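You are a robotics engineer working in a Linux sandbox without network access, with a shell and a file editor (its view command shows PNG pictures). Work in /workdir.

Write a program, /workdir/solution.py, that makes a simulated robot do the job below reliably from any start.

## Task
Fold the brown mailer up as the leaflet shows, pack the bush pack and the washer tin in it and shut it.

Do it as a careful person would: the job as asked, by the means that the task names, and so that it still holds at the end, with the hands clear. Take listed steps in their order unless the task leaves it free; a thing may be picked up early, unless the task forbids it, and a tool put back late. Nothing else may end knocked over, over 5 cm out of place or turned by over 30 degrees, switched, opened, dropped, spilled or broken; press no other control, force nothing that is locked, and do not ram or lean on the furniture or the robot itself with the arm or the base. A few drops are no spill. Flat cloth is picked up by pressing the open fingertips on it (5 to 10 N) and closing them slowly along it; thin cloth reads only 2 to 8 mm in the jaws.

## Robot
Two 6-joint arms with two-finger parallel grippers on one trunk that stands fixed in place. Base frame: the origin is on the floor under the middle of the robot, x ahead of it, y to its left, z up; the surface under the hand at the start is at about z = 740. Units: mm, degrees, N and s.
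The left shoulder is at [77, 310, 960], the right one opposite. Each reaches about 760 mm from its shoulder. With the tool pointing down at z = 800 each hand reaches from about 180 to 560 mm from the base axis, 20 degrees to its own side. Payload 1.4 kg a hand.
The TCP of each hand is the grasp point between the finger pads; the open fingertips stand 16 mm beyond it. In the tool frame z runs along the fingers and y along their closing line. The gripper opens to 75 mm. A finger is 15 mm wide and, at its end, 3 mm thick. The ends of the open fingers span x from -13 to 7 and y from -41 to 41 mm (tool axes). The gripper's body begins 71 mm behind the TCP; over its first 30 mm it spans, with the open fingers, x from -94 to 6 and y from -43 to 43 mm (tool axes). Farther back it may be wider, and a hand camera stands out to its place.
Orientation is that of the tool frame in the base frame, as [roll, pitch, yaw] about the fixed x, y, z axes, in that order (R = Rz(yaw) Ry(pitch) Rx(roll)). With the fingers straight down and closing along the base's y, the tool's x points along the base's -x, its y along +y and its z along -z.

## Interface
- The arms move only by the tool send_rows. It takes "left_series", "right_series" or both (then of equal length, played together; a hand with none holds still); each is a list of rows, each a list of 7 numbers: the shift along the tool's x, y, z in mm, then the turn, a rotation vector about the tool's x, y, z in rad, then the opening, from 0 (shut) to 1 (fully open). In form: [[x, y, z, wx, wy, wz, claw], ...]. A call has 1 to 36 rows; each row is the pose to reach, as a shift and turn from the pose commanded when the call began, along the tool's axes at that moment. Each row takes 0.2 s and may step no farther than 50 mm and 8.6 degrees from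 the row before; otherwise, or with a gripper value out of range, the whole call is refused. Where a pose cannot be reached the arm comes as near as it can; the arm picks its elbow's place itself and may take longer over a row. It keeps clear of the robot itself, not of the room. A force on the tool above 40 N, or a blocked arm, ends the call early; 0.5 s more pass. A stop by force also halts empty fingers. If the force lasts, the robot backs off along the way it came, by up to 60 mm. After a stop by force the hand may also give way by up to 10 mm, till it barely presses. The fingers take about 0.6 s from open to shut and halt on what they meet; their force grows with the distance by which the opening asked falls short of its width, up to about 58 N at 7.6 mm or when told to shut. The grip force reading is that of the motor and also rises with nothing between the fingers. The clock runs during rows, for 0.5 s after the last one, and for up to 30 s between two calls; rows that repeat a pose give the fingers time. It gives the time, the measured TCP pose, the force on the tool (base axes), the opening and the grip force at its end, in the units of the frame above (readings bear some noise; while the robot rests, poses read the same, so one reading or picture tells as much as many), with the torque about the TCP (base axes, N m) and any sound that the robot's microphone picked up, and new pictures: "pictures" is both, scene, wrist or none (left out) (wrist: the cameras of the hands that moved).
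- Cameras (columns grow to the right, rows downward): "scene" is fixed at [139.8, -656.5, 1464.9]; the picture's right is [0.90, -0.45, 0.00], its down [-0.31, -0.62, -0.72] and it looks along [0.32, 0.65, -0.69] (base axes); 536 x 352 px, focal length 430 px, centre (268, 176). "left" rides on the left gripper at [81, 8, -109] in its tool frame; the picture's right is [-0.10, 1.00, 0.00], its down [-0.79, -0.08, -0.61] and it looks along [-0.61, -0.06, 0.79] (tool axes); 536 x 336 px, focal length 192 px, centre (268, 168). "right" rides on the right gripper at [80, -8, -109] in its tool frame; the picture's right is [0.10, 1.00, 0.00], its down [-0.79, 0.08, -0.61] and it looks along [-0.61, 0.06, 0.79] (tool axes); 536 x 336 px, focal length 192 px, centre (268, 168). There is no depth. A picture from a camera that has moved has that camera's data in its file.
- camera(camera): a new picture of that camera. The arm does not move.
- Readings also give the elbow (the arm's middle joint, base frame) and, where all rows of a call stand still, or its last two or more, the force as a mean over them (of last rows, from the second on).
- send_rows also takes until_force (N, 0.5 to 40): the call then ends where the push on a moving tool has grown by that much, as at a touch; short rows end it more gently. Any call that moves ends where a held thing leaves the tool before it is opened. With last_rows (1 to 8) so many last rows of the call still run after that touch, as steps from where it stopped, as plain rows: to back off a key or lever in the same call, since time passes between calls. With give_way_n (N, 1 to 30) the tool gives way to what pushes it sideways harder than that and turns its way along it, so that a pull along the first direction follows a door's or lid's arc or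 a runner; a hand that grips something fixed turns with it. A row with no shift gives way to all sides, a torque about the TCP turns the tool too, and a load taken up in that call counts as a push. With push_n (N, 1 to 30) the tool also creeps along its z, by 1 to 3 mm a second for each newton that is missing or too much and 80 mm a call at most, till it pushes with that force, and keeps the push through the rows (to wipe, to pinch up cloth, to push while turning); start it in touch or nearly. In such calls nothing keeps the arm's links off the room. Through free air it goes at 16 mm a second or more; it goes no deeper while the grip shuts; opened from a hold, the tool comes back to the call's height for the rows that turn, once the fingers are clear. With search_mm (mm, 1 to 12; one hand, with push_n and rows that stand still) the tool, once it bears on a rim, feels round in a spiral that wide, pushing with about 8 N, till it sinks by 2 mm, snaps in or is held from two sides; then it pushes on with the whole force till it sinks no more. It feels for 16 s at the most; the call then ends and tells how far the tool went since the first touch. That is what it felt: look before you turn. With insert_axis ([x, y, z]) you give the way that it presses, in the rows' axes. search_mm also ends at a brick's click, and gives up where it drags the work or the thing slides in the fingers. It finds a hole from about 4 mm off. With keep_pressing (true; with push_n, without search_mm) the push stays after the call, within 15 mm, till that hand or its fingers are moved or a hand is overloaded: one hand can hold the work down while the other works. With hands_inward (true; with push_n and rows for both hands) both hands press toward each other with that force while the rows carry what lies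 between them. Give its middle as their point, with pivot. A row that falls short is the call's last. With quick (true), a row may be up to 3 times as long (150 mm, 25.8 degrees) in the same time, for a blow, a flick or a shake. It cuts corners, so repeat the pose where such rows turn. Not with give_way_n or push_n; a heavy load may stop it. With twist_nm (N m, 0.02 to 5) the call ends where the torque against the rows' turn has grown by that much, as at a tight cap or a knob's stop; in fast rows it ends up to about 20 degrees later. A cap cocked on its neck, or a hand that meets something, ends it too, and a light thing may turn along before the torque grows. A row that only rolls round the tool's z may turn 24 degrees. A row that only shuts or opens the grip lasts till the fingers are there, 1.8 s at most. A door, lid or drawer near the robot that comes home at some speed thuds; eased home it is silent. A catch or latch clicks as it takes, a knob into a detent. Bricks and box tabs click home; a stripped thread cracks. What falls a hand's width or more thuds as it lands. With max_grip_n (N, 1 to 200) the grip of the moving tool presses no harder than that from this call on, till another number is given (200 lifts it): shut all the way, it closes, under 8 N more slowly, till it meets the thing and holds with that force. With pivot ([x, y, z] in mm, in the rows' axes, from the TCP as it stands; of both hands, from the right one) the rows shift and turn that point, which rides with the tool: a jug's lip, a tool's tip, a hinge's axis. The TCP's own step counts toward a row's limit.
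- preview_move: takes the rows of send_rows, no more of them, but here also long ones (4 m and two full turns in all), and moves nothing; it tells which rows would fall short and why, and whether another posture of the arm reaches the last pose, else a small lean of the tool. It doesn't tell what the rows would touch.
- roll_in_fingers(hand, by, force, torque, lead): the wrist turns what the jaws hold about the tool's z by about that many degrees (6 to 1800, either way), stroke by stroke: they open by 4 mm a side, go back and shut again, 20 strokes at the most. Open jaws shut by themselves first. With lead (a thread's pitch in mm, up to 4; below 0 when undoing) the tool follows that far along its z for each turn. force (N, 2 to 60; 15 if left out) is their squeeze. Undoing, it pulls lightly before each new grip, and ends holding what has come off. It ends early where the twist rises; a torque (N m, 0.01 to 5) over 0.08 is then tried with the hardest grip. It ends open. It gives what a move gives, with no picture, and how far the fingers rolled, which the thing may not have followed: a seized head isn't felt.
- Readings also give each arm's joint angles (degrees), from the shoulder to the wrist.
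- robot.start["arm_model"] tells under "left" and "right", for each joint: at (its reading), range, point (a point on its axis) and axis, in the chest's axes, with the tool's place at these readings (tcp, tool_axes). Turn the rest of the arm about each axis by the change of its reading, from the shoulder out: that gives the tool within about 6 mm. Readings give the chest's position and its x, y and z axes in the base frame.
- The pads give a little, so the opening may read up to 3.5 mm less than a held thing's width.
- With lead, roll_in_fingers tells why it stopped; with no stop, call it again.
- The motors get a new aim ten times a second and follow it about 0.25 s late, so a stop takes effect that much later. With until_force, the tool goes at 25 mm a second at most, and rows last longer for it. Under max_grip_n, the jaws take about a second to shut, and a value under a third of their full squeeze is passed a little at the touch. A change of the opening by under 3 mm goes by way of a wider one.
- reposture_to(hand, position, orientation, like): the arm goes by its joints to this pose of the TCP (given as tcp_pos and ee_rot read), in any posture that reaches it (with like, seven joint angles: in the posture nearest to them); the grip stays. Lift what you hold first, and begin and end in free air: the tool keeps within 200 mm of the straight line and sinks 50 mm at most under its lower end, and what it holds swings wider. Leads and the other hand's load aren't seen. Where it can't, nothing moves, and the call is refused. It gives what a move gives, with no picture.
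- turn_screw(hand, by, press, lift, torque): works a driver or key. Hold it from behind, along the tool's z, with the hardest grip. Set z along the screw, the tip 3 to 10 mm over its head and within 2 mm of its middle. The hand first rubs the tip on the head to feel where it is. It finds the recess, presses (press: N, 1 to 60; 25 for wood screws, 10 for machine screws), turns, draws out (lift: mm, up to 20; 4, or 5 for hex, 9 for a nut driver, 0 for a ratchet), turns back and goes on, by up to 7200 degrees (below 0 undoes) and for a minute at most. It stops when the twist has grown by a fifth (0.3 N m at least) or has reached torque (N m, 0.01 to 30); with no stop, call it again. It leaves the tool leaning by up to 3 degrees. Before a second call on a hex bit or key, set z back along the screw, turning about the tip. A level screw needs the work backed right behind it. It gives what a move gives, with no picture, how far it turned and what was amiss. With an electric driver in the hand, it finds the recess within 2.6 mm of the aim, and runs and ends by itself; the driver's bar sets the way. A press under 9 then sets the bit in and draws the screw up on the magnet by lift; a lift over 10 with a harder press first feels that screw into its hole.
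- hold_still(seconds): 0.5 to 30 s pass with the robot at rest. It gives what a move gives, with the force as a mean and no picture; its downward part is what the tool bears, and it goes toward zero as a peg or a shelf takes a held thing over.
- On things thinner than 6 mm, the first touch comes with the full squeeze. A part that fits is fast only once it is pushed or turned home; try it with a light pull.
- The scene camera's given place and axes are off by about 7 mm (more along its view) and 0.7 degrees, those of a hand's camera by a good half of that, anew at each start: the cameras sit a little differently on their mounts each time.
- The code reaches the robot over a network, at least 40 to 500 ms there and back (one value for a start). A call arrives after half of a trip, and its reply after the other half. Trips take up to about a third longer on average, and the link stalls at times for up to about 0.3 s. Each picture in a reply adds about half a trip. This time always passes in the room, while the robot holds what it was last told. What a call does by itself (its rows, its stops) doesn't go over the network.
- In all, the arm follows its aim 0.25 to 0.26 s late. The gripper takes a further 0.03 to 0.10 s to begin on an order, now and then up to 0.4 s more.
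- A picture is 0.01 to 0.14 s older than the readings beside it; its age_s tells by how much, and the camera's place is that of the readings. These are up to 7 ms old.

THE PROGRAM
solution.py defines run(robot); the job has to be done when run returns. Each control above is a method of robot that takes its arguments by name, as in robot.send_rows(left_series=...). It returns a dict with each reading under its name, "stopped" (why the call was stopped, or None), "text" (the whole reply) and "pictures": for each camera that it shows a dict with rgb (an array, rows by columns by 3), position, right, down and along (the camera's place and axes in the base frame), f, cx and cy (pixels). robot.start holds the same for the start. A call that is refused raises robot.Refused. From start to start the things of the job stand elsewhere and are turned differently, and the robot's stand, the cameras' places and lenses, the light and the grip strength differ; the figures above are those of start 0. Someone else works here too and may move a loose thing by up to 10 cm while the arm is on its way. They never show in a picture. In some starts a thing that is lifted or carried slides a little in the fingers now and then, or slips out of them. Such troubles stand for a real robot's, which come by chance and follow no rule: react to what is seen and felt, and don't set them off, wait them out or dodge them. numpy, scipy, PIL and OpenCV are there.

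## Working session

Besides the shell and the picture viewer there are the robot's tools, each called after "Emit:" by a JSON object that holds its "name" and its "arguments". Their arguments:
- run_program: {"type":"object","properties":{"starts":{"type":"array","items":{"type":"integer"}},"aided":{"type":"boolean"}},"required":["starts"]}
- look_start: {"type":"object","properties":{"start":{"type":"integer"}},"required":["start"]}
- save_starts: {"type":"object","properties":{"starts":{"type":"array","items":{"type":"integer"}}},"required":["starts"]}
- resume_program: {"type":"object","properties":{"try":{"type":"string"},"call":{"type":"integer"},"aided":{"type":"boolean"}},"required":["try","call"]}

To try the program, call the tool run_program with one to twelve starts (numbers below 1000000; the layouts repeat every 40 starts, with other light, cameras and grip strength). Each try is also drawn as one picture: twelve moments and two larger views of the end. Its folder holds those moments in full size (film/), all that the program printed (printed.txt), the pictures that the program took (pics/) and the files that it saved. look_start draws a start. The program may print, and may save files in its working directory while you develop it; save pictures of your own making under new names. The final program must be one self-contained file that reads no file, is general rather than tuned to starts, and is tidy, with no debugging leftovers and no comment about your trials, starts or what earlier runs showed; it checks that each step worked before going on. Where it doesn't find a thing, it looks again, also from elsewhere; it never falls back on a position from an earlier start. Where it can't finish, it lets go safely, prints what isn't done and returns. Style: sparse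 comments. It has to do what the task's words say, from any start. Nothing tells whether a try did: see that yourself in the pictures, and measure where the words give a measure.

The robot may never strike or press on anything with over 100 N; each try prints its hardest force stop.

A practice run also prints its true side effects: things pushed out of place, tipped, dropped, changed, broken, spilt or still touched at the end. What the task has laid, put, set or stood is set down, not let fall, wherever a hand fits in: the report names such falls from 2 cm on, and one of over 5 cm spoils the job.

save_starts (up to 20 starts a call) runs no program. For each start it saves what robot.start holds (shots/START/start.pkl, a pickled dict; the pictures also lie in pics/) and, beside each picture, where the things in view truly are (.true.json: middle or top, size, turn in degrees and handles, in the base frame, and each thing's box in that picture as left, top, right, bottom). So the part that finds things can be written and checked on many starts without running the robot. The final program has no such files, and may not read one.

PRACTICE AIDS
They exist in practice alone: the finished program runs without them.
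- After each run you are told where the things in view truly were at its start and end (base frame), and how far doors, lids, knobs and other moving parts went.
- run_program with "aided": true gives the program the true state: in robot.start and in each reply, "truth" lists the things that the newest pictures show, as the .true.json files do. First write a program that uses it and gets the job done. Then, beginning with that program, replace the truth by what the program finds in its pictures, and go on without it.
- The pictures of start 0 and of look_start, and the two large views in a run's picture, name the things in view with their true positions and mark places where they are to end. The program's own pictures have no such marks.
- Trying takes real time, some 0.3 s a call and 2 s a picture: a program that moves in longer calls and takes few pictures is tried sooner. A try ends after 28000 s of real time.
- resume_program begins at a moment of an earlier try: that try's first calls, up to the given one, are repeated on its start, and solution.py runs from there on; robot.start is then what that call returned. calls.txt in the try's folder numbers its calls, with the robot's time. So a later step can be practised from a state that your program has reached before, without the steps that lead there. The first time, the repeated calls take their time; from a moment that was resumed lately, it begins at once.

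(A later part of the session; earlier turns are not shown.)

```bash
cd /workdir; ls; wc -l src/*.py; cat src/dev.py; cat src/main.py
```

```text
all.sh
b.sh
cal.py
cal2.py
cal3.py
chk.py
crop.py
des.py
dry.py
dry.txt
ed.py
exp
final.py
fing.py
geo.py
gl.py
gl2.py
it.py
last.sh
lay.py
lg.py
log.pkl
mk.py
mont.py
o.sh
out.txt
pics
q.py
runs
sh.sh
shots
sim.py
snaps.pkl
solution.py
src
src_aided_ok
src_v2
start0
t.py
t2.py
t3.py
t4.py
tr.py
v
vis.py
   54 src/aided.py
  188 src/arms.py
   45 src/card.py
   43 src/dev.py
  367 src/fold.py
   64 src/items.py
  112 src/kin.py
   15 src/main.py
  228 src/move.py
  106 src/push.py
  259 src/vision.py
  122 src/watch.py
 1603 total

# ---------------- development harness ----------------
from scipy.optimize import least_squares
import pickle, base64, traceback
np.set_printoptions(precision=1, suppress=True, linewidth=200)
LOCAL={'outer wall':((121,0),(88.2,0)),'wall top':((156.8,0),(153.3,0)),'inner wall':((192.1,0),(160.1,0)),'front ear':((108.8,-85.1),(84.8,-87.3)),
 'back ear':((108.8,85.1),(84.8,87.3)),'lid wing':((100.8,171.6),(76.7,170))}
LOCAL={**{sd+k:[(s*x,y) for x,y in v] for sd,s in (('right ',1),('left ',-1)) for k,v in LOCAL.items()},
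 'front wall':((0,-86.2),(0,-54)),'back wall':((0,86.6),(0,54)),'lid':((0,171.4),(0,118.8)),'tuck flap':((0,252.6),(0,223.5))}
def short(n): return {'front wall':'F','back wall':'B','lid':'Lid','tuck flap':'Tk'}.get(n) or n[0]+{'outer wall':'O','wall top':'T','inner wall':'I','front ear':'fe','back ear':'be','lid wing':'W'}[n.split(' ',1)[1]]
def truth_state(truth,angles):
    T={t['name'][13:]:t for t in truth if t['name'].startswith('brown mailer')}
    angles=dict(angles,**{n:t['now'] for n,t in T.items() if 'now' in t})
    if '' not in T: return None,angles
    m=T['']; F=panel_frames(np.eye(4),dict.fromkeys(PANELS,0)|angles); A=[(0,0,1.4)]; B=[m['centre']]
    for n,t in T.items():
        k=n
        while k in PANELS and k in T: k=PANELS[k][0]
        if k in ('base',None): A+=[apply(F[n],(*p,1.4)) for p in LOCAL[n]]; B+=[t['centre'],t['pivot']]
    A,B=np.array(A),np.array(B)
    P=lambda x:frame(expm(np.radians([x[4],x[5],0]))@rot(Z,x[3]),x[:3])
    flat=m['tilt']==0
    o=least_squares(lambda x:np.r_[(apply(P(x),A)-B).ravel(),x[3]-m['yaw'],x[4:]*(3 if flat else .1),np.hypot(*x[4:])-m['tilt'],(x[2]-740)*flat*3],np.r_[m['centre'],m['yaw'],.01,.01])
    return P(o.x),angles
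def brief(pose,angles):
    return ('(%.1f %.1f %.1f y%.1f t%.0f) '%(*(pose[:3,3]-(0,0,740)),np.degrees(np.arctan2(pose[1,0],pose[0,0])),np.degrees(np.arccos(min(1,pose[2,2])))) if pose is not None else '')+' '.join('%s%.0f'%(short(n),angles[n]) for n in PANELS if abs(angles.get(n,0))>=1.5)
OUT=open('out.txt','w')
def note(*a): OUT.write(' '.join(str(x) for x in a)+'\n'); OUT.flush()
class Rec:
    def __init__(s,robot,n=0):
        s.r=robot; s.start=robot.start; s.Refused=robot.Refused; s.n=n-1; s.log=[]; s.truth=[]; s.snaps={}; s.keep(robot.start,'start',{})
    def keep(s,r,name,k):
        s.n+=1
        if name!='camera': s.truth=[]
        s.truth=s.truth+list(r.get('truth') or [])*bool(r.get('pictures'))
        s.log.append(dict(r,n=s.n,call=name,args=k,pictures={c:{a:b for a,b in p.items() if a!='rgb'} for c,p in (r.get('pictures') or {}).items()}))
        x=[l for l in r['text'].split('\n') if l and not l.startswith(('left_','right_','chest','time','taken','stops so far')) and 'joints allow' not in l]
        if x: note('  !',s.n,' | '.join(x)[:130])
        return r
    def __getattr__(s,name):
        f=getattr(s.r,name)
        return lambda **k:s.keep(f(**k),name,k)
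    def save(s): pickle.dump(s.log,open('log.pkl','wb')); pickle.dump(s.snaps,open('snaps.pkl','wb'))


def run(robot):
    job = Job(robot)
    steps = {'lay the blank out': job.get_ready, 'raise the walls': job.raise_walls, 'turn the ears in': job.turn_ears_in,
             'lock the side walls': job.lock_sides, 'pack the items': job.pack, 'fold the flaps': job.prepare_lid,
             'shut the lid': job.shut_lid}
    for k, step in enumerate(steps.values()):
        try:
            step()
        except (Unfinished, Setback, robot.Refused) as why:
            job.withdraw()
            print(f'Stopped ({why}). Not done: {", ".join(list(steps)[k:])}.')
            return
    print('The mailer is folded, packed and shut.')
```

```bash
cd /workdir; cat src/move.py
```

```text
TRUNK_X = 150
TRUNK_EDGE = block([TRUNK_X], range(-430, 431, 20), (845, 870, 893))
BODY_SOLIDS = gripper_solids(OPEN)[2:] + [CAMERA_SOLID]
STOW_LEAN = 27


def room(T, points):
    """How far the gripper's body stays from the points."""
    return min(np.linalg.norm(beyond(apply(inv(T), points), s.min(0), s.max(0)), axis=1).min() for s in BODY_SOLIDS)


class Mover(Watcher):
    """Brings the blank and the items where the folding needs them."""

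    def __init__(self, robot):
        super().__init__(robot)
        self.holder, self.loads, self.cargo = None, {}, vec()
        self.bench, self.slack = HOME, 0

    def choose_bench(self, behind, x):
        """Where the mailer is to lie for steps that need so much room behind its middle."""
        self.bench = upright(min(x, self.table.far - behind), 0)
        self.slack = np.clip(13 + self.table.far - behind - x, 13, 20)

    def achieve(self, what, done, step, tries=3):
        for attempt in range(tries + 1):
            try:
                if done():
                    return
                if attempt < tries:
                    step(attempt)
            except Setback as why:
                print(f'While trying to {what}: {why}')
                self.withdraw()
        raise Unfinished(f'could not {what}')

    def withdraw(self):
        """Puts back what a hand carries, lets go and takes both hands away."""
        for hand in self.hands:
            hand.rows, (hand.anchor, hand.at) = [], hand.reached
        for hand in sorted(self.hands, key=lambda hand: hand is self.holder):
            if hand in self.loads and self.arms.opening(hand) > 40:
                with suppress(Setback):
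                    self.put_down(hand.to(z=100).to(x=hand.at['x'] + 60), self.loads[hand])
            self.loads.pop(hand, None)
            if hand.at != REST:
                with suppress(Setback):
                    hand.to(press=0, fx=0, fy=0, gap=min(OPEN, self.arms.opening(hand) + 12)).dwell(2).back_off(45)
                    hand.to(z=hand.at['z'] + 50)
                    self.play(max_grip_n=200)
                with suppress(Setback):
                    self.rest(hand)

    def approach(self, hand, **place):
        """Goes to a place by the mailer; the first hand to come makes sure that it is still there."""
        hand.anchor, other = self.pose, self.arms.other(hand)
        hand.to(**dict(REST, out=0) | place)
        if other.at == REST:
            self.holder = hand
            self.look(hand, other)
            if max(apart(hand.anchor, self.pose)) > 20:
                raise Setback('the mailer has moved')
            hand.anchor = self.pose

    def hold(self, hand, **place):
        self.approach(hand, z=110, **place)
        self.bear_down(hand, 22)

    def release(self, hand):
        hand.to(press=0, fx=0, fy=0).to(z=hand.at['z'] + 10).to(x=hand.at['x'] + 60, z=110)
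        self.rest(hand)

    def locate(self, name, *hands):
        place = find_item(self.views(*hands), name)
        self.places[name] = place
        return place

    def search(self, name):
        if self.places[name] is None and self.locate(name, *self.hands) is None:
            self.places[name] = find_item(self.tour(), name)
        if self.places[name] is None:
            raise Setback(f'the {name} is not in sight')

    def grasp(self, hand, name):
        """The best anchor and leans for taking the item; a pack taken askew lines up as the jaws shut."""
        self.search(name)
        (x, y, turn), card = self.places[name], rim_of(self.state)[::4]

        def merit(way):
            turn, skew, front, out = way
            anchor = upright(x, y, turn + skew)
            T = anchor @ inv(hand.anchor) @ hand.tool(dict(REST, x=0, y=0, z=7, out=out, front=front))
            leeway = min(self.leeway(hand, frame(p=Z * z) @ T, card) for z in (0, 90))
            astray = np.linalg.norm(self.table.bare - apply(T, CAMERA_SOLID).mean(0)[:2], axis=1).min()
            return (30 * leeway - abs(front - STOW_LEAN) - 3 * abs(out) - skew ** 2 / 12 - astray / 3
                    - abs(wrap(turn + skew + 90)) / 4)

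        turns, skews = ((turn - 90, turn + 90), range(-24, 25, 12)) if name == 'bush pack' else (range(-180, 1, 15), [0])
        turn, skew, front, out = max(product(turns, skews, (STOW_LEAN, 12, -5, 42, 55), range(-14, 15, 7)), key=merit)
        return upright(x, y, turn + skew), dict(front=front, out=out)

    def take(self, hand, name):
        for _ in range(4):
            hand.anchor, leans = self.grasp(hand, name)
            self.arms.jump(hand, x=0, y=0, z=110, **leans)
            for z in (90, 45):
                before, place = self.places[name], self.locate(name, hand.to(z=z))
                if place is None:
                    raise Setback(f'the {name} is not where it was')
                moved = upright(*place) @ inv(upright(*before))
                if max(apart(hand.anchor, moved @ hand.anchor)) > 18:
                    hand.to(z=110)
                    self.play()
                    break
                hand.anchor = moved @ hand.anchor
            else:
                hand.to().to(step=12, z=6.5 + 0.35 * abs(leans['out'])).to(gap=0).dwell(4)
                self.play(max_grip_n=30)
                self.places[name] = None
                if 44 < self.arms.opening(hand) < 56:
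                    self.loads[hand] = hand.anchor
                    return
                break
        raise Setback(f'the {name} is not in the jaws')

    def put_down(self, hand, anchor):
        hand.carry(anchor).to(x=0, y=0).to(step=8, z=7)
        self.play(carrying=True)
        hand.to(gap=68).dwell(2).to(z=100)
        self.play(max_grip_n=200)
        del self.loads[hand]

    def set_aside(self, hand, name, spot):
        self.take(hand, name)
        self.put_down(hand.to(z=38), upright(*spot))
        self.locate(name, hand)
        self.park(hand)

    def spot(self, hand, taken):
        spots = self.table.bare[KDTree(taken).query(self.table.bare)[0] > 62]
        return spots[np.linalg.norm(spots - (502, -290 * hand.s), axis=1).argmin()]

    def clear(self, swept):
        """Takes the items out of the area that the given points cover."""
        area = KDTree(swept)
        for name, hand in zip(ITEMS, (self.right, self.left)):
            self.achieve(f'move the {name} out of the way',
                         lambda: self.places[name] is not None and area.query(self.places[name][:2])[0] > 48,
                         lambda _: self.set_aside(hand, name, self.spot(hand, swept)), 5)

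    def push_blank(self, goal_x):
        """Slides a fingertip along the table against the blank's edge."""
        path = plan_push(self.state, goal_x, self.table, [complex(*p[:2]) for p in self.places.values() if p is not None])
        path = apply(inv(HOME), np.c_[path, np.full(len(path), TABLE)])
        ways, card = vec(*map(unit, np.gradient(path, axis=0))), rim_of(self.state)[::4]

        def stroke(hand, out, front, spin):
            z = abs(attitude(out, front, spin)[2, :2]) @ (8, 3) + 2
            return [dict(REST, x=x * hand.s, y=y, z=z, out=out, front=front, spin=spin, gap=0) for x, y, _ in path]

        def merit(manner):
            tools = [manner[0].tool(p) for p in stroke(*manner)]
            leeway = min(self.leeway(manner[0], T, card) for T in (frame(p=60 * Z) @ tools[0], *tools[::4], tools[-1]))
            digging = max(-0.1, (ways @ tools[0][:3, 2]).max())
            return 2 * min(leeway, 4) - 10 * digging - np.hypot(*manner[1:3]) / 30

        hand, *manner = max(product(self.hands, (-15, 0, 15), (-10, 5, 20, 35), (0, 50, 100)), key=merit)
        first, *others = stroke(hand, *manner)
        before = self.pose
        self.arms.jump(hand, **dict(first, z=75))
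        self.look(hand.to(z=55), self.arms.other(hand))
        if max(apart(before, self.pose)) < 15:
            hand.to(z=first['z'] + 10).to(**first)
            self.play()
            hand.dwell(4).to(step=1.5, x=first['x'] + 18 * ways[0, 0] * hand.s, y=first['y'] + 18 * ways[0, 1])
            for p in others:
                hand.to(step=9, **p)
            down = (-hand.sent[2, :3]).tolist()
            self.play(push_n=3, insert_axis=down)
            x, y, _ = 2 * path[-1] * (hand.s, 1, 1) - self.arms.tip(hand)
            hand.to(step=6, x=x, y=y)
            self.play(push_n=3, insert_axis=down)
            hand.to(**others[-1])
        self.park(hand.to(step=8, z=20).to(z=80))

    def push_back_wall(self, hand):
        self.approach(hand, x=120, y=20, z=90, out=20, front=20, spin=90, gap=0)
        hand.to(x=0, z=40).to(z=9).to(step=10, y=50 + arc(10, self.angle('back wall'))[0])
        hand.carry(upright(self.bench[0, 3], self.state[1]), 12)
        self.rest(hand.dwell(2).to(y=15, z=40).to(x=120, y=-10, z=90))

    def lies_at(self, goal, shift, turn):
        self.inspect()
        return np.less(apart(self.pose, goal), (shift, turn)).all()

    def lay_out(self, shift):
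        """Brings the blank in front of the robot, clear of the leaflet."""
        middle = apply(self.bench, MIDDLE)
        poses = [frame(p=k * (middle - apply(self.pose, MIDDLE))) @ self.pose for k in np.linspace(0, 1, 20)]
        poses += [about(middle, Z, deg) @ self.bench for deg in sweep(wrap(self.state[2] + 90), 0, 6)] + [HOME]
        elbow_room = [disc(r) + HOME[:2, 3] + (-10, y) for r in (0, 40, 80) for y in (-220, 220)]
        self.clear(np.vstack([footprint(pose) for pose in poses] + elbow_room))

        def push(_):
            if self.angle('back wall') > 30 and self.bench[0, 3] - self.state[0] > 12:
                return self.push_back_wall(self.right)
            self.push_blank(self.bench[0, 3])

        self.achieve('bring the blank in front of the robot', lambda: self.lies_in_place(shift), push, 20)

    def leeway(self, hand, T, card):
        """The least room that a tool frame leaves at the joints' limits and to what stands around."""
        x, y, z = apply(T, np.vstack(BODY_SOLIDS)).T
        rooms = np.r_[x[z < 930] - TRUNK_X, (self.table.far + (z - TABLE) / 2 - x)[abs(y) < 270],
                      self.table.left + (z - TABLE) - y, z - TABLE - 8, room(T, card) - 10]
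        return min(joints_for(hand.name, T)[1], rooms.min() / 4, 6)

    def bear_down(self, hand, press):
        hand.to(z=12).to(step=5, z=THICK).to(press=9).dwell(1)
        self.play()
        hand.to(z=self.arms.tip(hand)[2], press=press)
        self.play()

    def lies_in_place(self, shift):
        self.inspect()
        return np.less(apart(self.pose, self.bench), (shift, shift / 3)).all()
```

```bash
cd /workdir; cat src/push.py src/watch.py
```

```text
# Where a fingertip may push the right half of the flat blank: x, y and the way in.
PUSH_POINTS = ((0, -109, 90), (30, -118, 90), (60, -118, 90), (90, -117, 90), (134, -78, 180), (134, -55, 135),
               (165, -51, 90), (198, -49, 90), (224, -26, 180), (223, 0, 180), (224, 26, 180), (198, 49, 270),
               (165, 51, 270), (134, 55, 225), (134, 78, 180), (118, 147, 145), (108, 206, 251), (77, 217, 215),
               (72, 245, 180), (0, 282, 270), (34, 282, 270))
GYRATION, RUN_UP = 133.0, 22.0


def blank_strokes(points, centroid):
    """Each push's fingertip place and way, and the blank's turn and shift along it, as complex numbers."""
    half = [(x + 1j * y, np.exp(1j * np.radians(deg + skew))) for x, y, deg in points for skew in (-11, 0, 11)]
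    point, way = np.transpose(half + [(-p.conjugate(), -w.conjugate()) for p, w in half])[..., None]
    bend = ((point - centroid).conj() * way).imag / GYRATION ** 2 + 1e-7
    pivot = centroid + 1j * way / bend
    turn = np.exp(1j * np.sign(bend) * vec(0, 8, 15, 23, 32, 44, 58, 75, 95, 120, 150, 185, 220) / abs(point - pivot))
    return point - 6 * way, way, turn, pivot * (1 - turn)


class Table:
    """Where there is room on the table."""

    def __init__(self, views, pose, places):
        points = grid(np.arange(200, 850, 4), np.arange(-720, 480, 4))
        slopes = [np.ma.median(np.ma.masked_invalid([np.gradient(view.unrolled(view.light[..., 0], points), axis=axis)
                                                     for view in views]), 0).filled(0) for axis in (0, 1)]
        things = [disc(r) + place[:2] for place in places if place is not None for r in (0, 20, 40, 58)]
        slopes = slopes * (KDTree(np.vstack([footprint(pose)] + things)).query(points[..., :2])[0] > 16)
        rough = ndimage.uniform_filter(np.hypot(*slopes), 3) > 0.03
        patches = ndimage.label(4 * ndimage.distance_transform_edt(~rough) > 50)[0]
        self.bare = points[patches == 1 + np.bincount(patches.ravel())[1:].argmax()][:, :2]

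        def stamp(turn):
            end = np.round(40 * way_of(turn)).astype(int)
            return cv2.line(np.zeros((83, 83)), 41 - end, 41 + end, 1, 2)

        def line(slope, turns):
            return best_match(np.clip(slope, 0, 0.06), points, stamp, turns)

        xs, ys = points[..., 0], points[..., 1]
        _, x, y, turn = line(slopes[0] * (xs > 500) * (abs(ys) < 200), range(-16, 17, 2))
        self.far = x - (y + 60 * np.sign(turn)) * np.tan(np.radians(turn))
        score, x, _, _ = line(abs(slopes[0]) * (xs < self.far - 400) * (abs(ys) < 330), (-2, 0, 2))
        self.near = x if score > 0.015 else self.far - 420
        score, _, y, _ = line(abs(slopes[1]) * (ys < -320) * (xs > self.near), (88, 90, 92))
        self.right = y if score > 0.012 else min(-340, np.vstack([footprint(pose)] + things)[:, 1].min())
        self.bare = self.bare[(self.bare[:, 0] > self.near + 50) & (self.bare[:, 1] > self.right + 50)]
        self.left = np.min(ys[rough & (ys > 320) & (xs > self.near + 30) & (xs < self.far - 90)], initial=480)


def beyond(value, low, high):
    return np.maximum(0, np.maximum(low - value, value - high))


def plan_push(state, goal_x, table, items):
    """Looks a few pushes ahead; gives the fingertip's path for the first one."""
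    rim = rim_of(np.r_[0, 0, 0, state[3:]]) - TABLE * Z
    plan_view = cv2.convexHull((rim[:, :2] - rim[:, 2:] * (0, 0.5)).astype(np.float32))
    corners = cv2.approxPolyDP(plan_view, 3, True)[:, 0] @ (1, 1j)
    middle = 1j * (54.5 + rim[:, 1].mean() - RIM[:, 1].mean())
    points = [point for point in PUSH_POINTS if point[1] < 53 or rim[:, 2].max() < 20]
    tip, way, stroke_turn, stroke_shift = blank_strokes(points, middle)
    tips = np.hstack([tip - RUN_UP * way, (stroke_turn * tip + stroke_shift)[:, 1:]])
    card = np.ones((400, 400), np.uint8)
    for outline in OUTLINES:
        cv2.fillPoly(card, [(outline[:, :2] / 2 + 200).astype(np.int32)], 0)
    from_card = 2 * ndimage.distance_transform_edt(card)

    def crowding(turn, shift):
        hull, centroid = turn[..., None] * corners + shift[..., None], turn * middle + shift
        cost = beyond(hull.real, 70, table.far - 6).max(-1) + beyond(hull.imag, -900, table.left - 35).max(-1)
        cost += beyond(centroid.real, table.near + 60, 900) + beyond(centroid.imag, table.right + 70, 900)
        for item in items:
            cell = (item - shift) / turn / 2
            cost += beyond(from_card[tuple(np.clip([cell.imag, cell.real], -200, 199).astype(int) + 200)], 42, 900)
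        return cost

    def feasible(path):
        fine = beyond(path.real, max(238, table.near + 18), table.far - 40) == 0
        fine &= beyond(path.imag, table.right + 18, table.left - 70) == 0
        for item in items:
            fine &= abs(path - item) > 62
        return np.any([np.logical_and.accumulate(fine & (abs(path - 60 - side * 300j) < 575), -1) for side in (1, -1)], 0)

    turn, shift = np.exp([1j * np.radians(state[2])]), np.array([complex(*state[:2])])
    paths = turn * tips + shift
    spent, first, plans = np.zeros(1), None, []
    for _ in range(5):
        turn, shift = turn[:, None, None], shift[:, None, None]
        fine = feasible(turn * tips + shift)
        turn, shift = turn * stroke_turn, turn * stroke_shift + shift
        cramped = np.maximum.accumulate(crowding(turn, shift), -1)
        spent = spent[:, None, None] + 5 + 2 * (cramped - cramped[..., :1]) + 1e4 * ~fine + abs(tips - tip) / 50
        cost = spent + abs(shift + turn * middle - goal_x - abs(middle)) + 200 * abs(np.angle(turn * 1j))
        cost[..., 0] = np.inf
        order = np.argsort(cost, None)[:6000]
        cells = np.c_[shift.real.flat[order], shift.imag.flat[order], 200 * np.angle(turn.flat[order])] // 14
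        keep = order[np.sort(np.unique(cells, axis=0, return_index=True)[1])[:150]]
        first = keep if first is None else first[keep // tips.size]
        turn, shift, spent = turn.flat[keep], shift.flat[keep], spent.flat[keep]
        plans.append((cost.min(), first[0]))
    cost, (stroke, end) = min(plans)[0], divmod(min(plans)[1], tips.shape[1])
    if cost > 1e4:
        raise Setback('no edge of the blank is within reach')
    return np.c_[paths[stroke].real, paths[stroke].imag][:end + 1]


HOME = upright(372, 0)
MIDDLE = vec(0, 45, 0)
SURVEY = ((260, -70, 260, 0, 4, 0), (400, -40, 250, -10, 15, -15), (370, 70, 270, 0, 42, 0), (200, 30, 270, 5, 30, 0),
          (200, 0, 200, 25, 10, 40), (170, 0, 220, 10, 0, 100), (190, -60, 200, 25, 0, -40))
CLOSE_UPS = ((200, -12, 70, 50, 25, 0), (90, -12, 90, 60, 25, 0), (100, 40, 125, 62, 20, -30), (70, 70, 140, 50, 10, 0),
             (84, -12, 70, 0, 25, 0), (30, -20, 130, 0, 15, 20), (95, 60, 70, 0, 5, 90), (60, -60, 70, 0, 0, 90),
             (-30, -70, 70, 25, 16, 90), (0, 0, 150, 24, 20, 90), (40, -54, 70, 42, 0, 90), (110, -40, 70, 50, 0, 90),
             (90, 40, 70, 40, 22, 128), (190, 0, 90, 30, 0, 90))


def waypoint(values):
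    return dict(zip(('x', 'y', 'z', 'out', 'front', 'spin'), values))


def indices(folds):
    return [3 + FOLDS.index(fold) for fold in folds]


class Unfinished(Exception):
    """The job cannot go on."""


class Watcher:
    """Keeps track of the mailer and the items with the hands' cameras."""

    def __init__(self, robot):
        self.arms = Arms(robot, HOME)
        self.left, self.right = self.hands = self.arms.hands
        self.pairs = (self.hands[::-1], self.hands)
        self.state, self.table, self.places, self.seen = None, None, {}, (None,)
        self.studied = False

    @property
    def pose(self):
        return upright(*self.state[:3])

    def angle(self, fold):
        return self.state[indices([fold])[0]]

    def expect(self, deg, *folds):
        self.state[indices(folds)] = deg

    def play(self, **options):
        self.arms.play(**options)

    def linger(self, seconds):
        self.play()
        self.arms.wait(seconds)

    def park(self, hand):
        self.play()
        hand.anchor = HOME
        self.arms.jump(hand, **REST)

    def rest(self, *hands):
        for hand in hands:
            hand.to(**REST)
        for hand in hands:
            self.park(hand)

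    def views(self, *hands):
        self.play()
        if self.seen[0] is not self.arms.reply or self.seen[1] != hands:
            self.arms.wait(0.5)
            self.seen = self.arms.reply, hands, [View(self.arms, hand) for hand in hands]
        return list(self.seen[2])

    def calibrate(self, views, reaches):
        self.state, trims, share = fit_mailer(views, self.state, np.r_[30, 30, 10, [0] * len(FOLDS)], TRIM_SPREAD, reaches)
        if share < 0.7:
            raise Setback('the blank is not clearly seen')
        for hand in self.hands:
            hand.trim = trims[hand]

    def tour(self):
        views = []
        for values in SURVEY:
            for hand in self.hands:
                hand.to(**waypoint(values))
            views += self.views(*self.hands)
        self.rest(*self.hands)
        return views

    def survey(self):
        for hand in sorted(self.hands, key=lambda hand: -abs(self.arms.reading(hand)[1, 3])):
            self.arms.jump(hand)
        views = self.tour()
        for k in range(2):
            fit_mount(views[k::2])
            learn_table_tint(views[k::2])
        self.state = find_blank(views)
        self.calibrate(views, (25, 20, 14, 8, 4, 3, 3))
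        self.places = {name: find_item(views, name) for name in ITEMS}
        self.table = Table(views, self.pose, self.places.values())

    def study(self):
        """Learns each arm's errors in the postures that the folding takes."""
        views = self.views(*self.hands)
        for hand in self.hands:
            for values in CLOSE_UPS:
                views += self.views(hand.to(**waypoint(values)))
            self.rest(hand)
        self.calibrate(views, (14, 8, 4, 3, 3))
        self.studied = True

    def look(self, *hands, changed=()):
        """Updates the mailer's state; the changed folds may stand at any angle."""
        views = self.views(*hands) if hands else self.tour()
        state, share = track(views, self.state, indices(changed))
        if share < 0.4:
            raise Setback('the mailer is not clearly seen')
        kept = [0, 1, 2] + indices((*changed, 'back wall', 'front wall', 'lid'))
        self.state[kept] = state[kept]

    def inspect(self, *folds):
        try:
            self.look(*self.hands, changed=folds)
        except Setback:
            self.look(changed=folds)
        return vec(*map(self.angle, folds))
```

```bash
cd /workdir; cat src/fold.py
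```

```text
NUDGES = (0, 2, -2, 3.5, -3.5)
ABOVE = dict(x=10, y=-25, z=140, out=10, spin=90)
# First and last angle, seconds there, and the hand's attitude at 0, 60, 120 and 165 degrees.
EAR_STROKES = {
    'back': ((-8, 95, 1, dict(z=18, out=52, front=(2, 20, 20, 20), spin=0)),
             (25, 168, 8, dict(z=22, out=(50, 50, 35, 35), front=(10, 10, 12, 22), spin=(114, 120, 120, 105)))),
    'front': ((-8, 166, 8, dict(z=24, out=50, front=0, spin=90)),),
}
SIDE_WALL = {'outer wall': 90, 'wall top': 80, 'inner wall': 100}
BESIDE_LID = dict(x=170, y=62, z=230, out=45, spin=90, tilt=-3, gap=50)


class Folder(Mover):
    """The handwork on the card. A crease springs back about half way, so each is bent well past square."""

    def pinch_lift(self, hand, x, y, top, grip, out=0):
        """One finger stands at (x, y) behind the hinge, the other levers the panel up by its edge."""
        way = np.sign(y)

        def tilted(deg, width, slide=0.0, **more):
            return dict(x=x, y=y + way * slide, out=out, front=way * deg, spin=90, off=way * width / 2, **more)

        self.approach(hand, **tilted(-2, OPEN, z=50, bear=0.68))
        self.bear_down(hand, 25)
        hand.to(gap=0).dwell(4)
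        self.play(max_grip_n=grip)
        for deg in sweep(-2, top, 3):
            step = tilted(deg, 72 - 2 * (deg / 45) ** 2, 1.5, bear=1, press=np.interp(deg, (15, 45), (25, 9 + grip)))
            if hand.reaches(**step) and room(hand.tool(hand.at | step), TRUNK_EDGE) > 10:
                top = abs(hand.to(**step).at['front'])
        self.linger(6)
        hand.to(**tilted(top, 70, 1.5, z=4, gap=OPEN, press=0)).to(**tilted(top, 70, 4, z=11))
        hand.to(**tilted(top - 7, 70, 4, z=43))
        self.play(max_grip_n=200)
        self.rest(hand.to(z=120, front=10 + 10 * way))

    def swing_lid(self, hand, top, seconds):
        def behind(deg, clear=0, x=56, load=0):
            r, aside, out, front, spin = (np.interp(deg, (60, 100, 115, 130), v) for v in (
                (195, 190, 120, 56), (22, 9, 8, 4), (50, 50, 40, 28), (24, 8, 0, 0), (15, 0, 0, 0)))
            way, z = arc(r, deg, aside + clear)
            fy, up = arc(0, deg, -load / r)
            return dict(x=x, y=54 + way, z=z, out=out, front=front, spin=spin, gap=0, fy=fy, press=THICK / 2 - up)

        start = max(12, self.angle('back wall'))
        self.approach(hand, **behind(start, -10, 170))
        hand.to(**behind(start, 12, 100)).to(**behind(start, 12))
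        for deg in sweep(start, top, 5):
            hand.to(**behind(deg, load=220))
        self.linger(seconds)
        for deg in sweep(top, 0.5 * top, 7):
            hand.to(**behind(deg, 6))
        self.rest(hand.to(x=170))

    def raise_back(self, hand, other):
        front = np.interp(self.state[0], (250, 315), (4, 22))
        self.hold(other, x=65, y=-15, out=45, front=front, spin=100, gap=15)
        self.expect(self.angle('back wall') + self.angle('base'), 'back wall')
        self.expect(0, 'base')
        self.swing_lid(hand, 83 + front, 3)
        self.release(other)

    def crease_back(self, hand, other):
        self.hold(other, x=190, y=0, out=30, spin=90)
        self.swing_lid(hand, 154, 20)
        self.expect(-8, 'left back ear', 'right back ear')
        self.release(other)

    def crease_front(self, hand, other, top=154):
        def behind(deg, r, load=0, **more):
            way, z = arc(r, deg, 3)
            fy, up = arc(0, deg, load / r)
            return dict(x=-30, y=-54 - way, z=max(z, 5), out=25, front=16, spin=90, gap=0, fy=fy,
                        press=up - THICK / 2) | more

        self.hold(other, x=190, y=0, out=30, spin=90)
        self.approach(hand, **behind(0, 78, z=120, front=0))
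        hand.to(**behind(0, 78, z=40, front=10)).to(**behind(0, 78, front=12)).to(step=8, **behind(0, 58))
        for deg in sweep(0, top, 10):
            hand.to(**behind(deg, np.interp(deg, (0, 40, 90), (58, 48, 52)), min(220, 5 * deg)))
        self.linger(15)
        self.expect(-8, 'left front ear', 'right front ear')
        for deg in sweep(top, 100, 15):
            hand.to(**behind(deg, 54))
        self.rest(hand.to(z=130, front=0))
        self.release(other)

    def pinch_front(self, hand):
        self.approach(hand, x=70, y=-60, z=130, out=48, spin=90, gap=45)
        hand.to(x=31, y=-54, z=85).to(step=15, z=42).ease_shut()
        self.play()

    def leave_front(self, hand):
        self.rest(hand.to(gap=40).dwell(1).to(z=90, x=hand.at['x'] + 30).to(z=140, x=130))

    def draw_to_bench(self, hand):
        self.pinch_front(hand)
        self.leave_front(hand.carry(self.bench, 15).dwell(2))

    def fold_ear(self, hand, wall, start, top, seconds, leans):
        way = 1 if wall == 'back' else -1
        hinge = 55.4 + arc(20, self.angle(wall + ' wall'))[0]

        def behind(deg, aside, **more):
            along, inward = arc(38, deg, aside)
            lean = {key: np.interp(deg, (0, 60, 120, 165), np.resize(v, 4)) for key, v in leans.items()}
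            return dict(x=84.8 + along, y=way * (hinge - inward), gap=0, **lean) | more

        self.approach(hand, **behind(start, 18, x=200, z=90))
        hand.to(x=180, z=35).to(**behind(start, 18))
        self.play()
        for deg in sweep(start, top, 14):
            hand.to(**behind(deg, 5))
        self.linger(seconds)
        for deg in sweep(top, 0.4 * top, 20):
            hand.to(**behind(deg, 6))
        hand.to(x=180, z=50)

    def fold_ears(self, hand, other):
        self.pinch_front(other)
        for wall, strokes in EAR_STROKES.items():
            if self.angle(f'{hand.name} {wall} ear') < 70:
                for stroke in strokes:
                    self.fold_ear(hand, wall, *stroke)
        self.rest(hand)
        self.leave_front(other)

    def square_back(self, hand, other, top):
        self.pinch_front(other)
        self.swing_lid(hand, top, 0.5)
        self.leave_front(other)

    def lift_side(self, hand, other):
        """The holding hand tips the box so that a finger gets under the flat side wall."""
        level = other.at
        self.approach(hand, x=250, y=-12, z=90, out=50, front=25, gap=0)
        other.to(x=level['x'] + 7, z=level['z'] + 8, out=level['out'] + 10, turn=2)
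        self.play()
        hand.to(x=242, z=12).to(step=12, x=195).to(step=12, x=192, z=32, out=58)
        self.play()
        other.to(**level, turn=2)
        for deg in sweep(18, 90, 8):
            way, z = arc(105, deg, 4)
            gap = np.interp(deg, (50, 90), (0, 52))
            hand.to(x=88.2 + way, z=z, out=60, gap=gap, off=gap / 2)

    def lift_bent_side(self, hand):
        self.approach(hand, x=220, y=-12, z=80, out=55, front=25, off=-OPEN / 2)
        for deg in sweep(20, 90, 8):
            way, z = arc(46, deg, 4)
            hand.to(x=88.2 + way, z=z)

    def click_tabs(self, hand):
        """Rocking the pinch one way lifts the tabs over the floor; the other way sinks them into their slots."""
        self.arms.heard, z = '', self.arms.tip(hand)[2] - 1
        for rock, grip in ((6, 12), (9, 20), (12, 28)):
            hand.to(x=64, z=z, gap=34, off=17, out=-rock).to(x=83, off=0, gap=0).dwell(4).to(out=rock - 6, turn=2).dwell(1)
            self.play(max_grip_n=48)
            hand.dwell(2).to(out=-11, turn=1.5)
            self.play(max_grip_n=grip)
            if self.arms.heard.count('click') >= 2:
                return True
        return False

    def roll_side(self, hand, other):
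        bent = self.inspect(*(f'{hand.name} {part}' for part in SIDE_WALL))[1:].sum() > 60
        self.pinch_front(other)
        if bent:
            self.lift_bent_side(hand)
        else:
            self.lift_side(hand, other)
        # The lower finger keeps the outer wall upright while the upper one rolls the inner wall over.
        for deg in sweep(55 * bent, 155, 10):
            way, z = arc(np.interp(deg, (0, 90), (47, 42)), 90 + deg, 2)
            x, z = np.interp(deg, (0, 90), (88, 81.3)) + way, 66 + z
            across, down = 91 - x, max(0, z - 48)
            gap = np.hypot(across, down)
            hand.to(x=x, z=z, out=min(60, np.degrees(np.arctan2(down, across))), gap=gap, off=gap / 2)
        self.play()
        locked = self.click_tabs(hand)
        hand.to(gap=40, out=0).dwell(1).to(z=95, y=-35, out=10)
        self.play(max_grip_n=200)
        if not locked:
            hand.to(gap=0, x=84, y=-5, out=15).dwell(2).to(z=74).to(step=3, z=68).to(press=20).dwell(3).to(press=0)
        self.rest(hand.to(z=110, x=120))
        self.leave_front(other)

    def stow(self, hand, name):
        if self.grasp(hand, name)[1] != dict(front=STOW_LEAN, out=0):
            self.set_aside(hand, name, self.spot(hand, footprint(self.pose)))
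        slot = -28 if self.cargo.sum() * hand.s > 0 else 28
        self.take(hand, name)
        hand.to(z=38).carry(self.pose @ frame(p=(230 * hand.s, -12, 0)))
        self.play(carrying=True)
        hand.at = dict(hand.at, x=230, y=-12)
        self.look(self.arms.other(hand))
        hand.anchor = self.pose
        hand.to(x=165).to(x=140, z=88).to(x=slot).to(y=4, z=80).to(step=15, z=20).to(step=5, z=10)
        self.play(carrying=True)
        hand.to(gap=61).dwell(2).to(step=15, z=80).to(y=-30, z=110)
        self.play(max_grip_n=200)
        del self.loads[hand]
        self.rest(hand.to(x=200))

    def holds(self, hand, name, area):
        """Whether about that much of the box's floor is covered."""
        if self.places[name] is None:
            self.approach(hand, **dict(ABOVE, x=150, y=-50))
            view, = self.views(hand.to(x=ABOVE['x']).to(**ABOVE))
            self.rest(hand.to(y=-50).to(x=150))
            floor = block(range(-76, 77), range(-48, 49), [20])
            self.cargo = floor[view.unrolled(view.brown(), apply(self.pose, floor[None]))[0] < 0, 0]
        return len(self.cargo) > area

    def fold_wing(self, hand, other, top=163):
        def behind(deg, aside, **more):
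            along, inward = arc(40, deg, aside)
            return dict(x=76.7 + along, y=61 - inward, z=125, gap=0, out=62, front=np.interp(deg, (0, 90), (0, 40)),
                        spin=-30) | more

        self.approach(other, **BESIDE_LID)
        other.to(x=100, z=205).to(step=15, x=52, z=156).to(gap=0).dwell(2)
        self.play()
        self.approach(hand, **behind(0, 25, x=200))
        hand.to(**behind(0, 25))
        for deg in sweep(0, top, 12):
            hand.to(**behind(deg, 6))
        self.linger(8)
        for deg in sweep(top, 80, 20):
            hand.to(**behind(deg, 8))
        self.rest(hand.to(x=200, z=160))
        self.rest(other.to(gap=50).dwell(1).to(x=100, z=205).to(**BESIDE_LID))

    def fold_tuck(self, hand, other, top):
        def on_flap(deg, r=30, x=38):
            way, z = arc(r, 90 + deg)
            return dict(x=x, y=62 + way + max(0, deg) * 0.25, z=169 + z, out=60, tilt=deg)

        self.pinch_front(other)
        self.approach(hand, **BESIDE_LID)
        hand.to(x=110, z=210).to(step=15, **on_flap(-3)).to(gap=0).dwell(2)
        for deg in sweep(-3, top, 7):
            hand.to(**on_flap(deg))
        self.linger(8)
        for deg in sweep(top, 50, 7):
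            hand.to(**on_flap(deg))
        self.rest(hand.to(gap=30).dwell(1).to(**on_flap(50, 70, 130)))
        self.leave_front(other)

    def shut(self, hand, other):
        """One finger curls the tuck flap in while the other brings the lid down; the other hand backs the box."""
        hinge = 54 + arc(65, self.angle('back wall'))[0]
        lean, curl = self.angle('back wall') + self.angle('lid') - 90, self.angle('tuck flap')
        start, lag = max(12, lean + 8), np.zeros(2)

        def astride(lid, tuck, gap=42, aside=2, front=4.5, rear=2.5):
            tilt = np.interp(lid, (18, 30, 42, 68), (8, 12, 18, 34))
            along, down = way_of(90 + lid), way_of(90 + lid + tuck)
            r = 38 if gap > 42 else np.linalg.solve(np.c_[-down, -along], 39 * way_of(tilt))[0]
            y, z = (np.interp(lid, (0, 25), (hinge, 54.5)), 66.2) + lag + (
                104.7 * along + r * down + aside * way_of(lid + tuck))
            force = front * way_of(lid + tuck) + rear * way_of(lid)
            return dict(x=0, y=y, z=z, gap=gap, off=gap / 2, out=24, tilt=tilt, spin=90, fy=-force[0], press=force[1],
                        bear=0.5)

        self.approach(other, x=170, y=82, z=70, out=56, front=-10, gap=0)
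        other.to(x=110, z=25).to(x=26).to(y=hinge + 5)
        self.play()
        self.approach(hand, **astride(lean, curl, 62, 2, 0, 0) | dict(x=140, z=235))
        hand.to(x=0, z=225).to(step=15, **astride(lean, curl, 62, 6, 0, 0))
        for tuck in sweep(curl, 108, 20):
            hand.to(step=10, **astride(np.interp(tuck, (70, 108), (lean, start)), tuck, 62, rear=0))
        for lid in (*sweep(start, 68, 9), 68):
            hand.to(step=10, **astride(lid, 112))
            self.play()
            lag = np.clip(0.3 * lag + 0.7 * ((hand.at['y'], hand.at['z']) - self.arms.tip(hand)[1:]), (-28, -18), 5)
        y, z = vec(hand.at['y'], hand.at['z']) + 42 * way_of(34)
        hand.at = dict(hand.at, y=y, z=z, off=-21, bear=-0.5)
        hand.to(gap=OPEN, off=-OPEN / 2, tilt=10, z=z - 9, y=y - 3, fy=-1, press=4, bear=1, step=6, turn=4)
        self.play()
        hand.to(step=4, y=-18, z=66, fy=0, press=12)
        self.linger(12)
        hand.to(step=4, z=80, press=0).to(z=150)
        self.play()
        self.rest(hand, other.to(y=80).to(x=120).to(x=180, z=100))

    def press_lid(self, hand):
        self.approach(hand, x=0, y=-25, z=150, out=15, spin=90, gap=0)
        hand.to(z=110).to(step=4, z=66, press=12)
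        self.linger(15)
        self.rest(hand.to(step=4, z=80, press=0).to(z=150))

    def lid_is_down(self):
        self.look(*(hand.to(x=200, y=0, z=45, out=50) for hand in self.hands), changed=('lid',))
        self.rest(*self.hands)
        return self.angle('back wall') + self.angle('lid') > 175


class Job(Folder):
    def work(self, what, done, step, tries=3):
        def attempt(k):
            self.keep_in_place()
            step(k)

        self.achieve(what, done, attempt, tries)

    def fold(self, what, folds, slack, step, tries=3):
        """Repeats the step till the folds are seen within slack of their angles."""
        def attempt(k):
            step(k)
            for fold, deg in folds.items():
                self.expect(deg, fold)

        self.work(what, lambda: np.all(self.inspect(*folds) + slack > list(folds.values())), attempt, tries)

    def keep_in_place(self):
        if self.angle('front wall') < 65:
            self.lay_out(self.slack)
        elif self.angle('lid') < 12:
            self.achieve('bring the box back', lambda: self.lies_in_place(self.slack),
                         lambda _: self.draw_to_bench(self.left if self.state[1] > 0 else self.right))

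    def get_ready(self):
        self.achieve('find the blank', lambda: self.table is not None, lambda _: self.survey())
        self.choose_bench(294, 372)
        self.lay_out(12)
        self.work('see the blank from close by', lambda: self.studied, lambda _: self.study())

    def raise_walls(self):
        left, right = self.hands
        self.work('lift the back wall', lambda: self.inspect('back wall', 'base').sum() > 8,
                  lambda k: self.pinch_lift(right, 95, 43.7 + NUDGES[k], 48, 16), len(NUDGES))
        self.fold('raise the back wall', {'back wall': 48, 'base': 0}, 15, lambda _: self.raise_back(right, left))
        self.choose_bench(186, 382)
        self.fold('lift the front wall', {'front wall': 14}, 5,
                  lambda k: self.pinch_lift(right, 74, NUDGES[k] - 46.5, 42, 10, 5), len(NUDGES))
        self.fold('stand the back wall up', {'back wall': 85}, 8, lambda _: self.crease_back(right, left))
        self.fold('stand the front wall up', {'front wall': 85}, 10, lambda _: self.crease_front(right, left))

    def turn_ears_in(self):
        for hand, other in self.pairs:
            self.fold(f'fold the {hand.name} ears in', {f'{hand.name} back ear': 85, f'{hand.name} front ear': 90}, 25,
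                      lambda _: self.fold_ears(hand, other))
        self.fold('square the back wall', {'back wall': 86}, 4, lambda k: self.square_back(*self.hands, 100 + 4 * k))

    def lock_sides(self):
        for hand, other in self.pairs:
            locked = {f'{hand.name} {part}': deg for part, deg in SIDE_WALL.items()}
            self.fold(f'lock the {hand.name} side wall', locked, (12, 90, 90), lambda _: self.roll_side(hand, other), 4)
            self.expect([*locked.values(), 90, 90], *locked, hand.name + ' front ear', hand.name + ' back ear')

    def pack(self):
        for hand, name, area in zip((self.right, self.left), ITEMS, (1100, 4000)):
            self.work(f'pack the {name}', lambda: self.holds(hand, name, area), lambda _: self.stow(hand, name), 5)

    def prepare_lid(self):
        for hand, other in self.pairs:
            self.fold(f'fold the {hand.name} lid wing', {f'{hand.name} lid wing': 91}, 10,
                      lambda _: self.fold_wing(hand, other))
        self.fold('fold the tuck flap', {'tuck flap': 48}, 12, lambda k: self.fold_tuck(self.right, self.left, 76 + 4 * k))

    def shut_lid(self):
        self.choose_bench(226, 358)
        self.fold('tuck the lid in', {'lid': 92, 'tuck flap': 88}, 24, lambda _: self.shut(self.right, self.left), 4)
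        self.achieve('press the lid home', self.lid_is_down, lambda _: self.press_lid(self.right))
```

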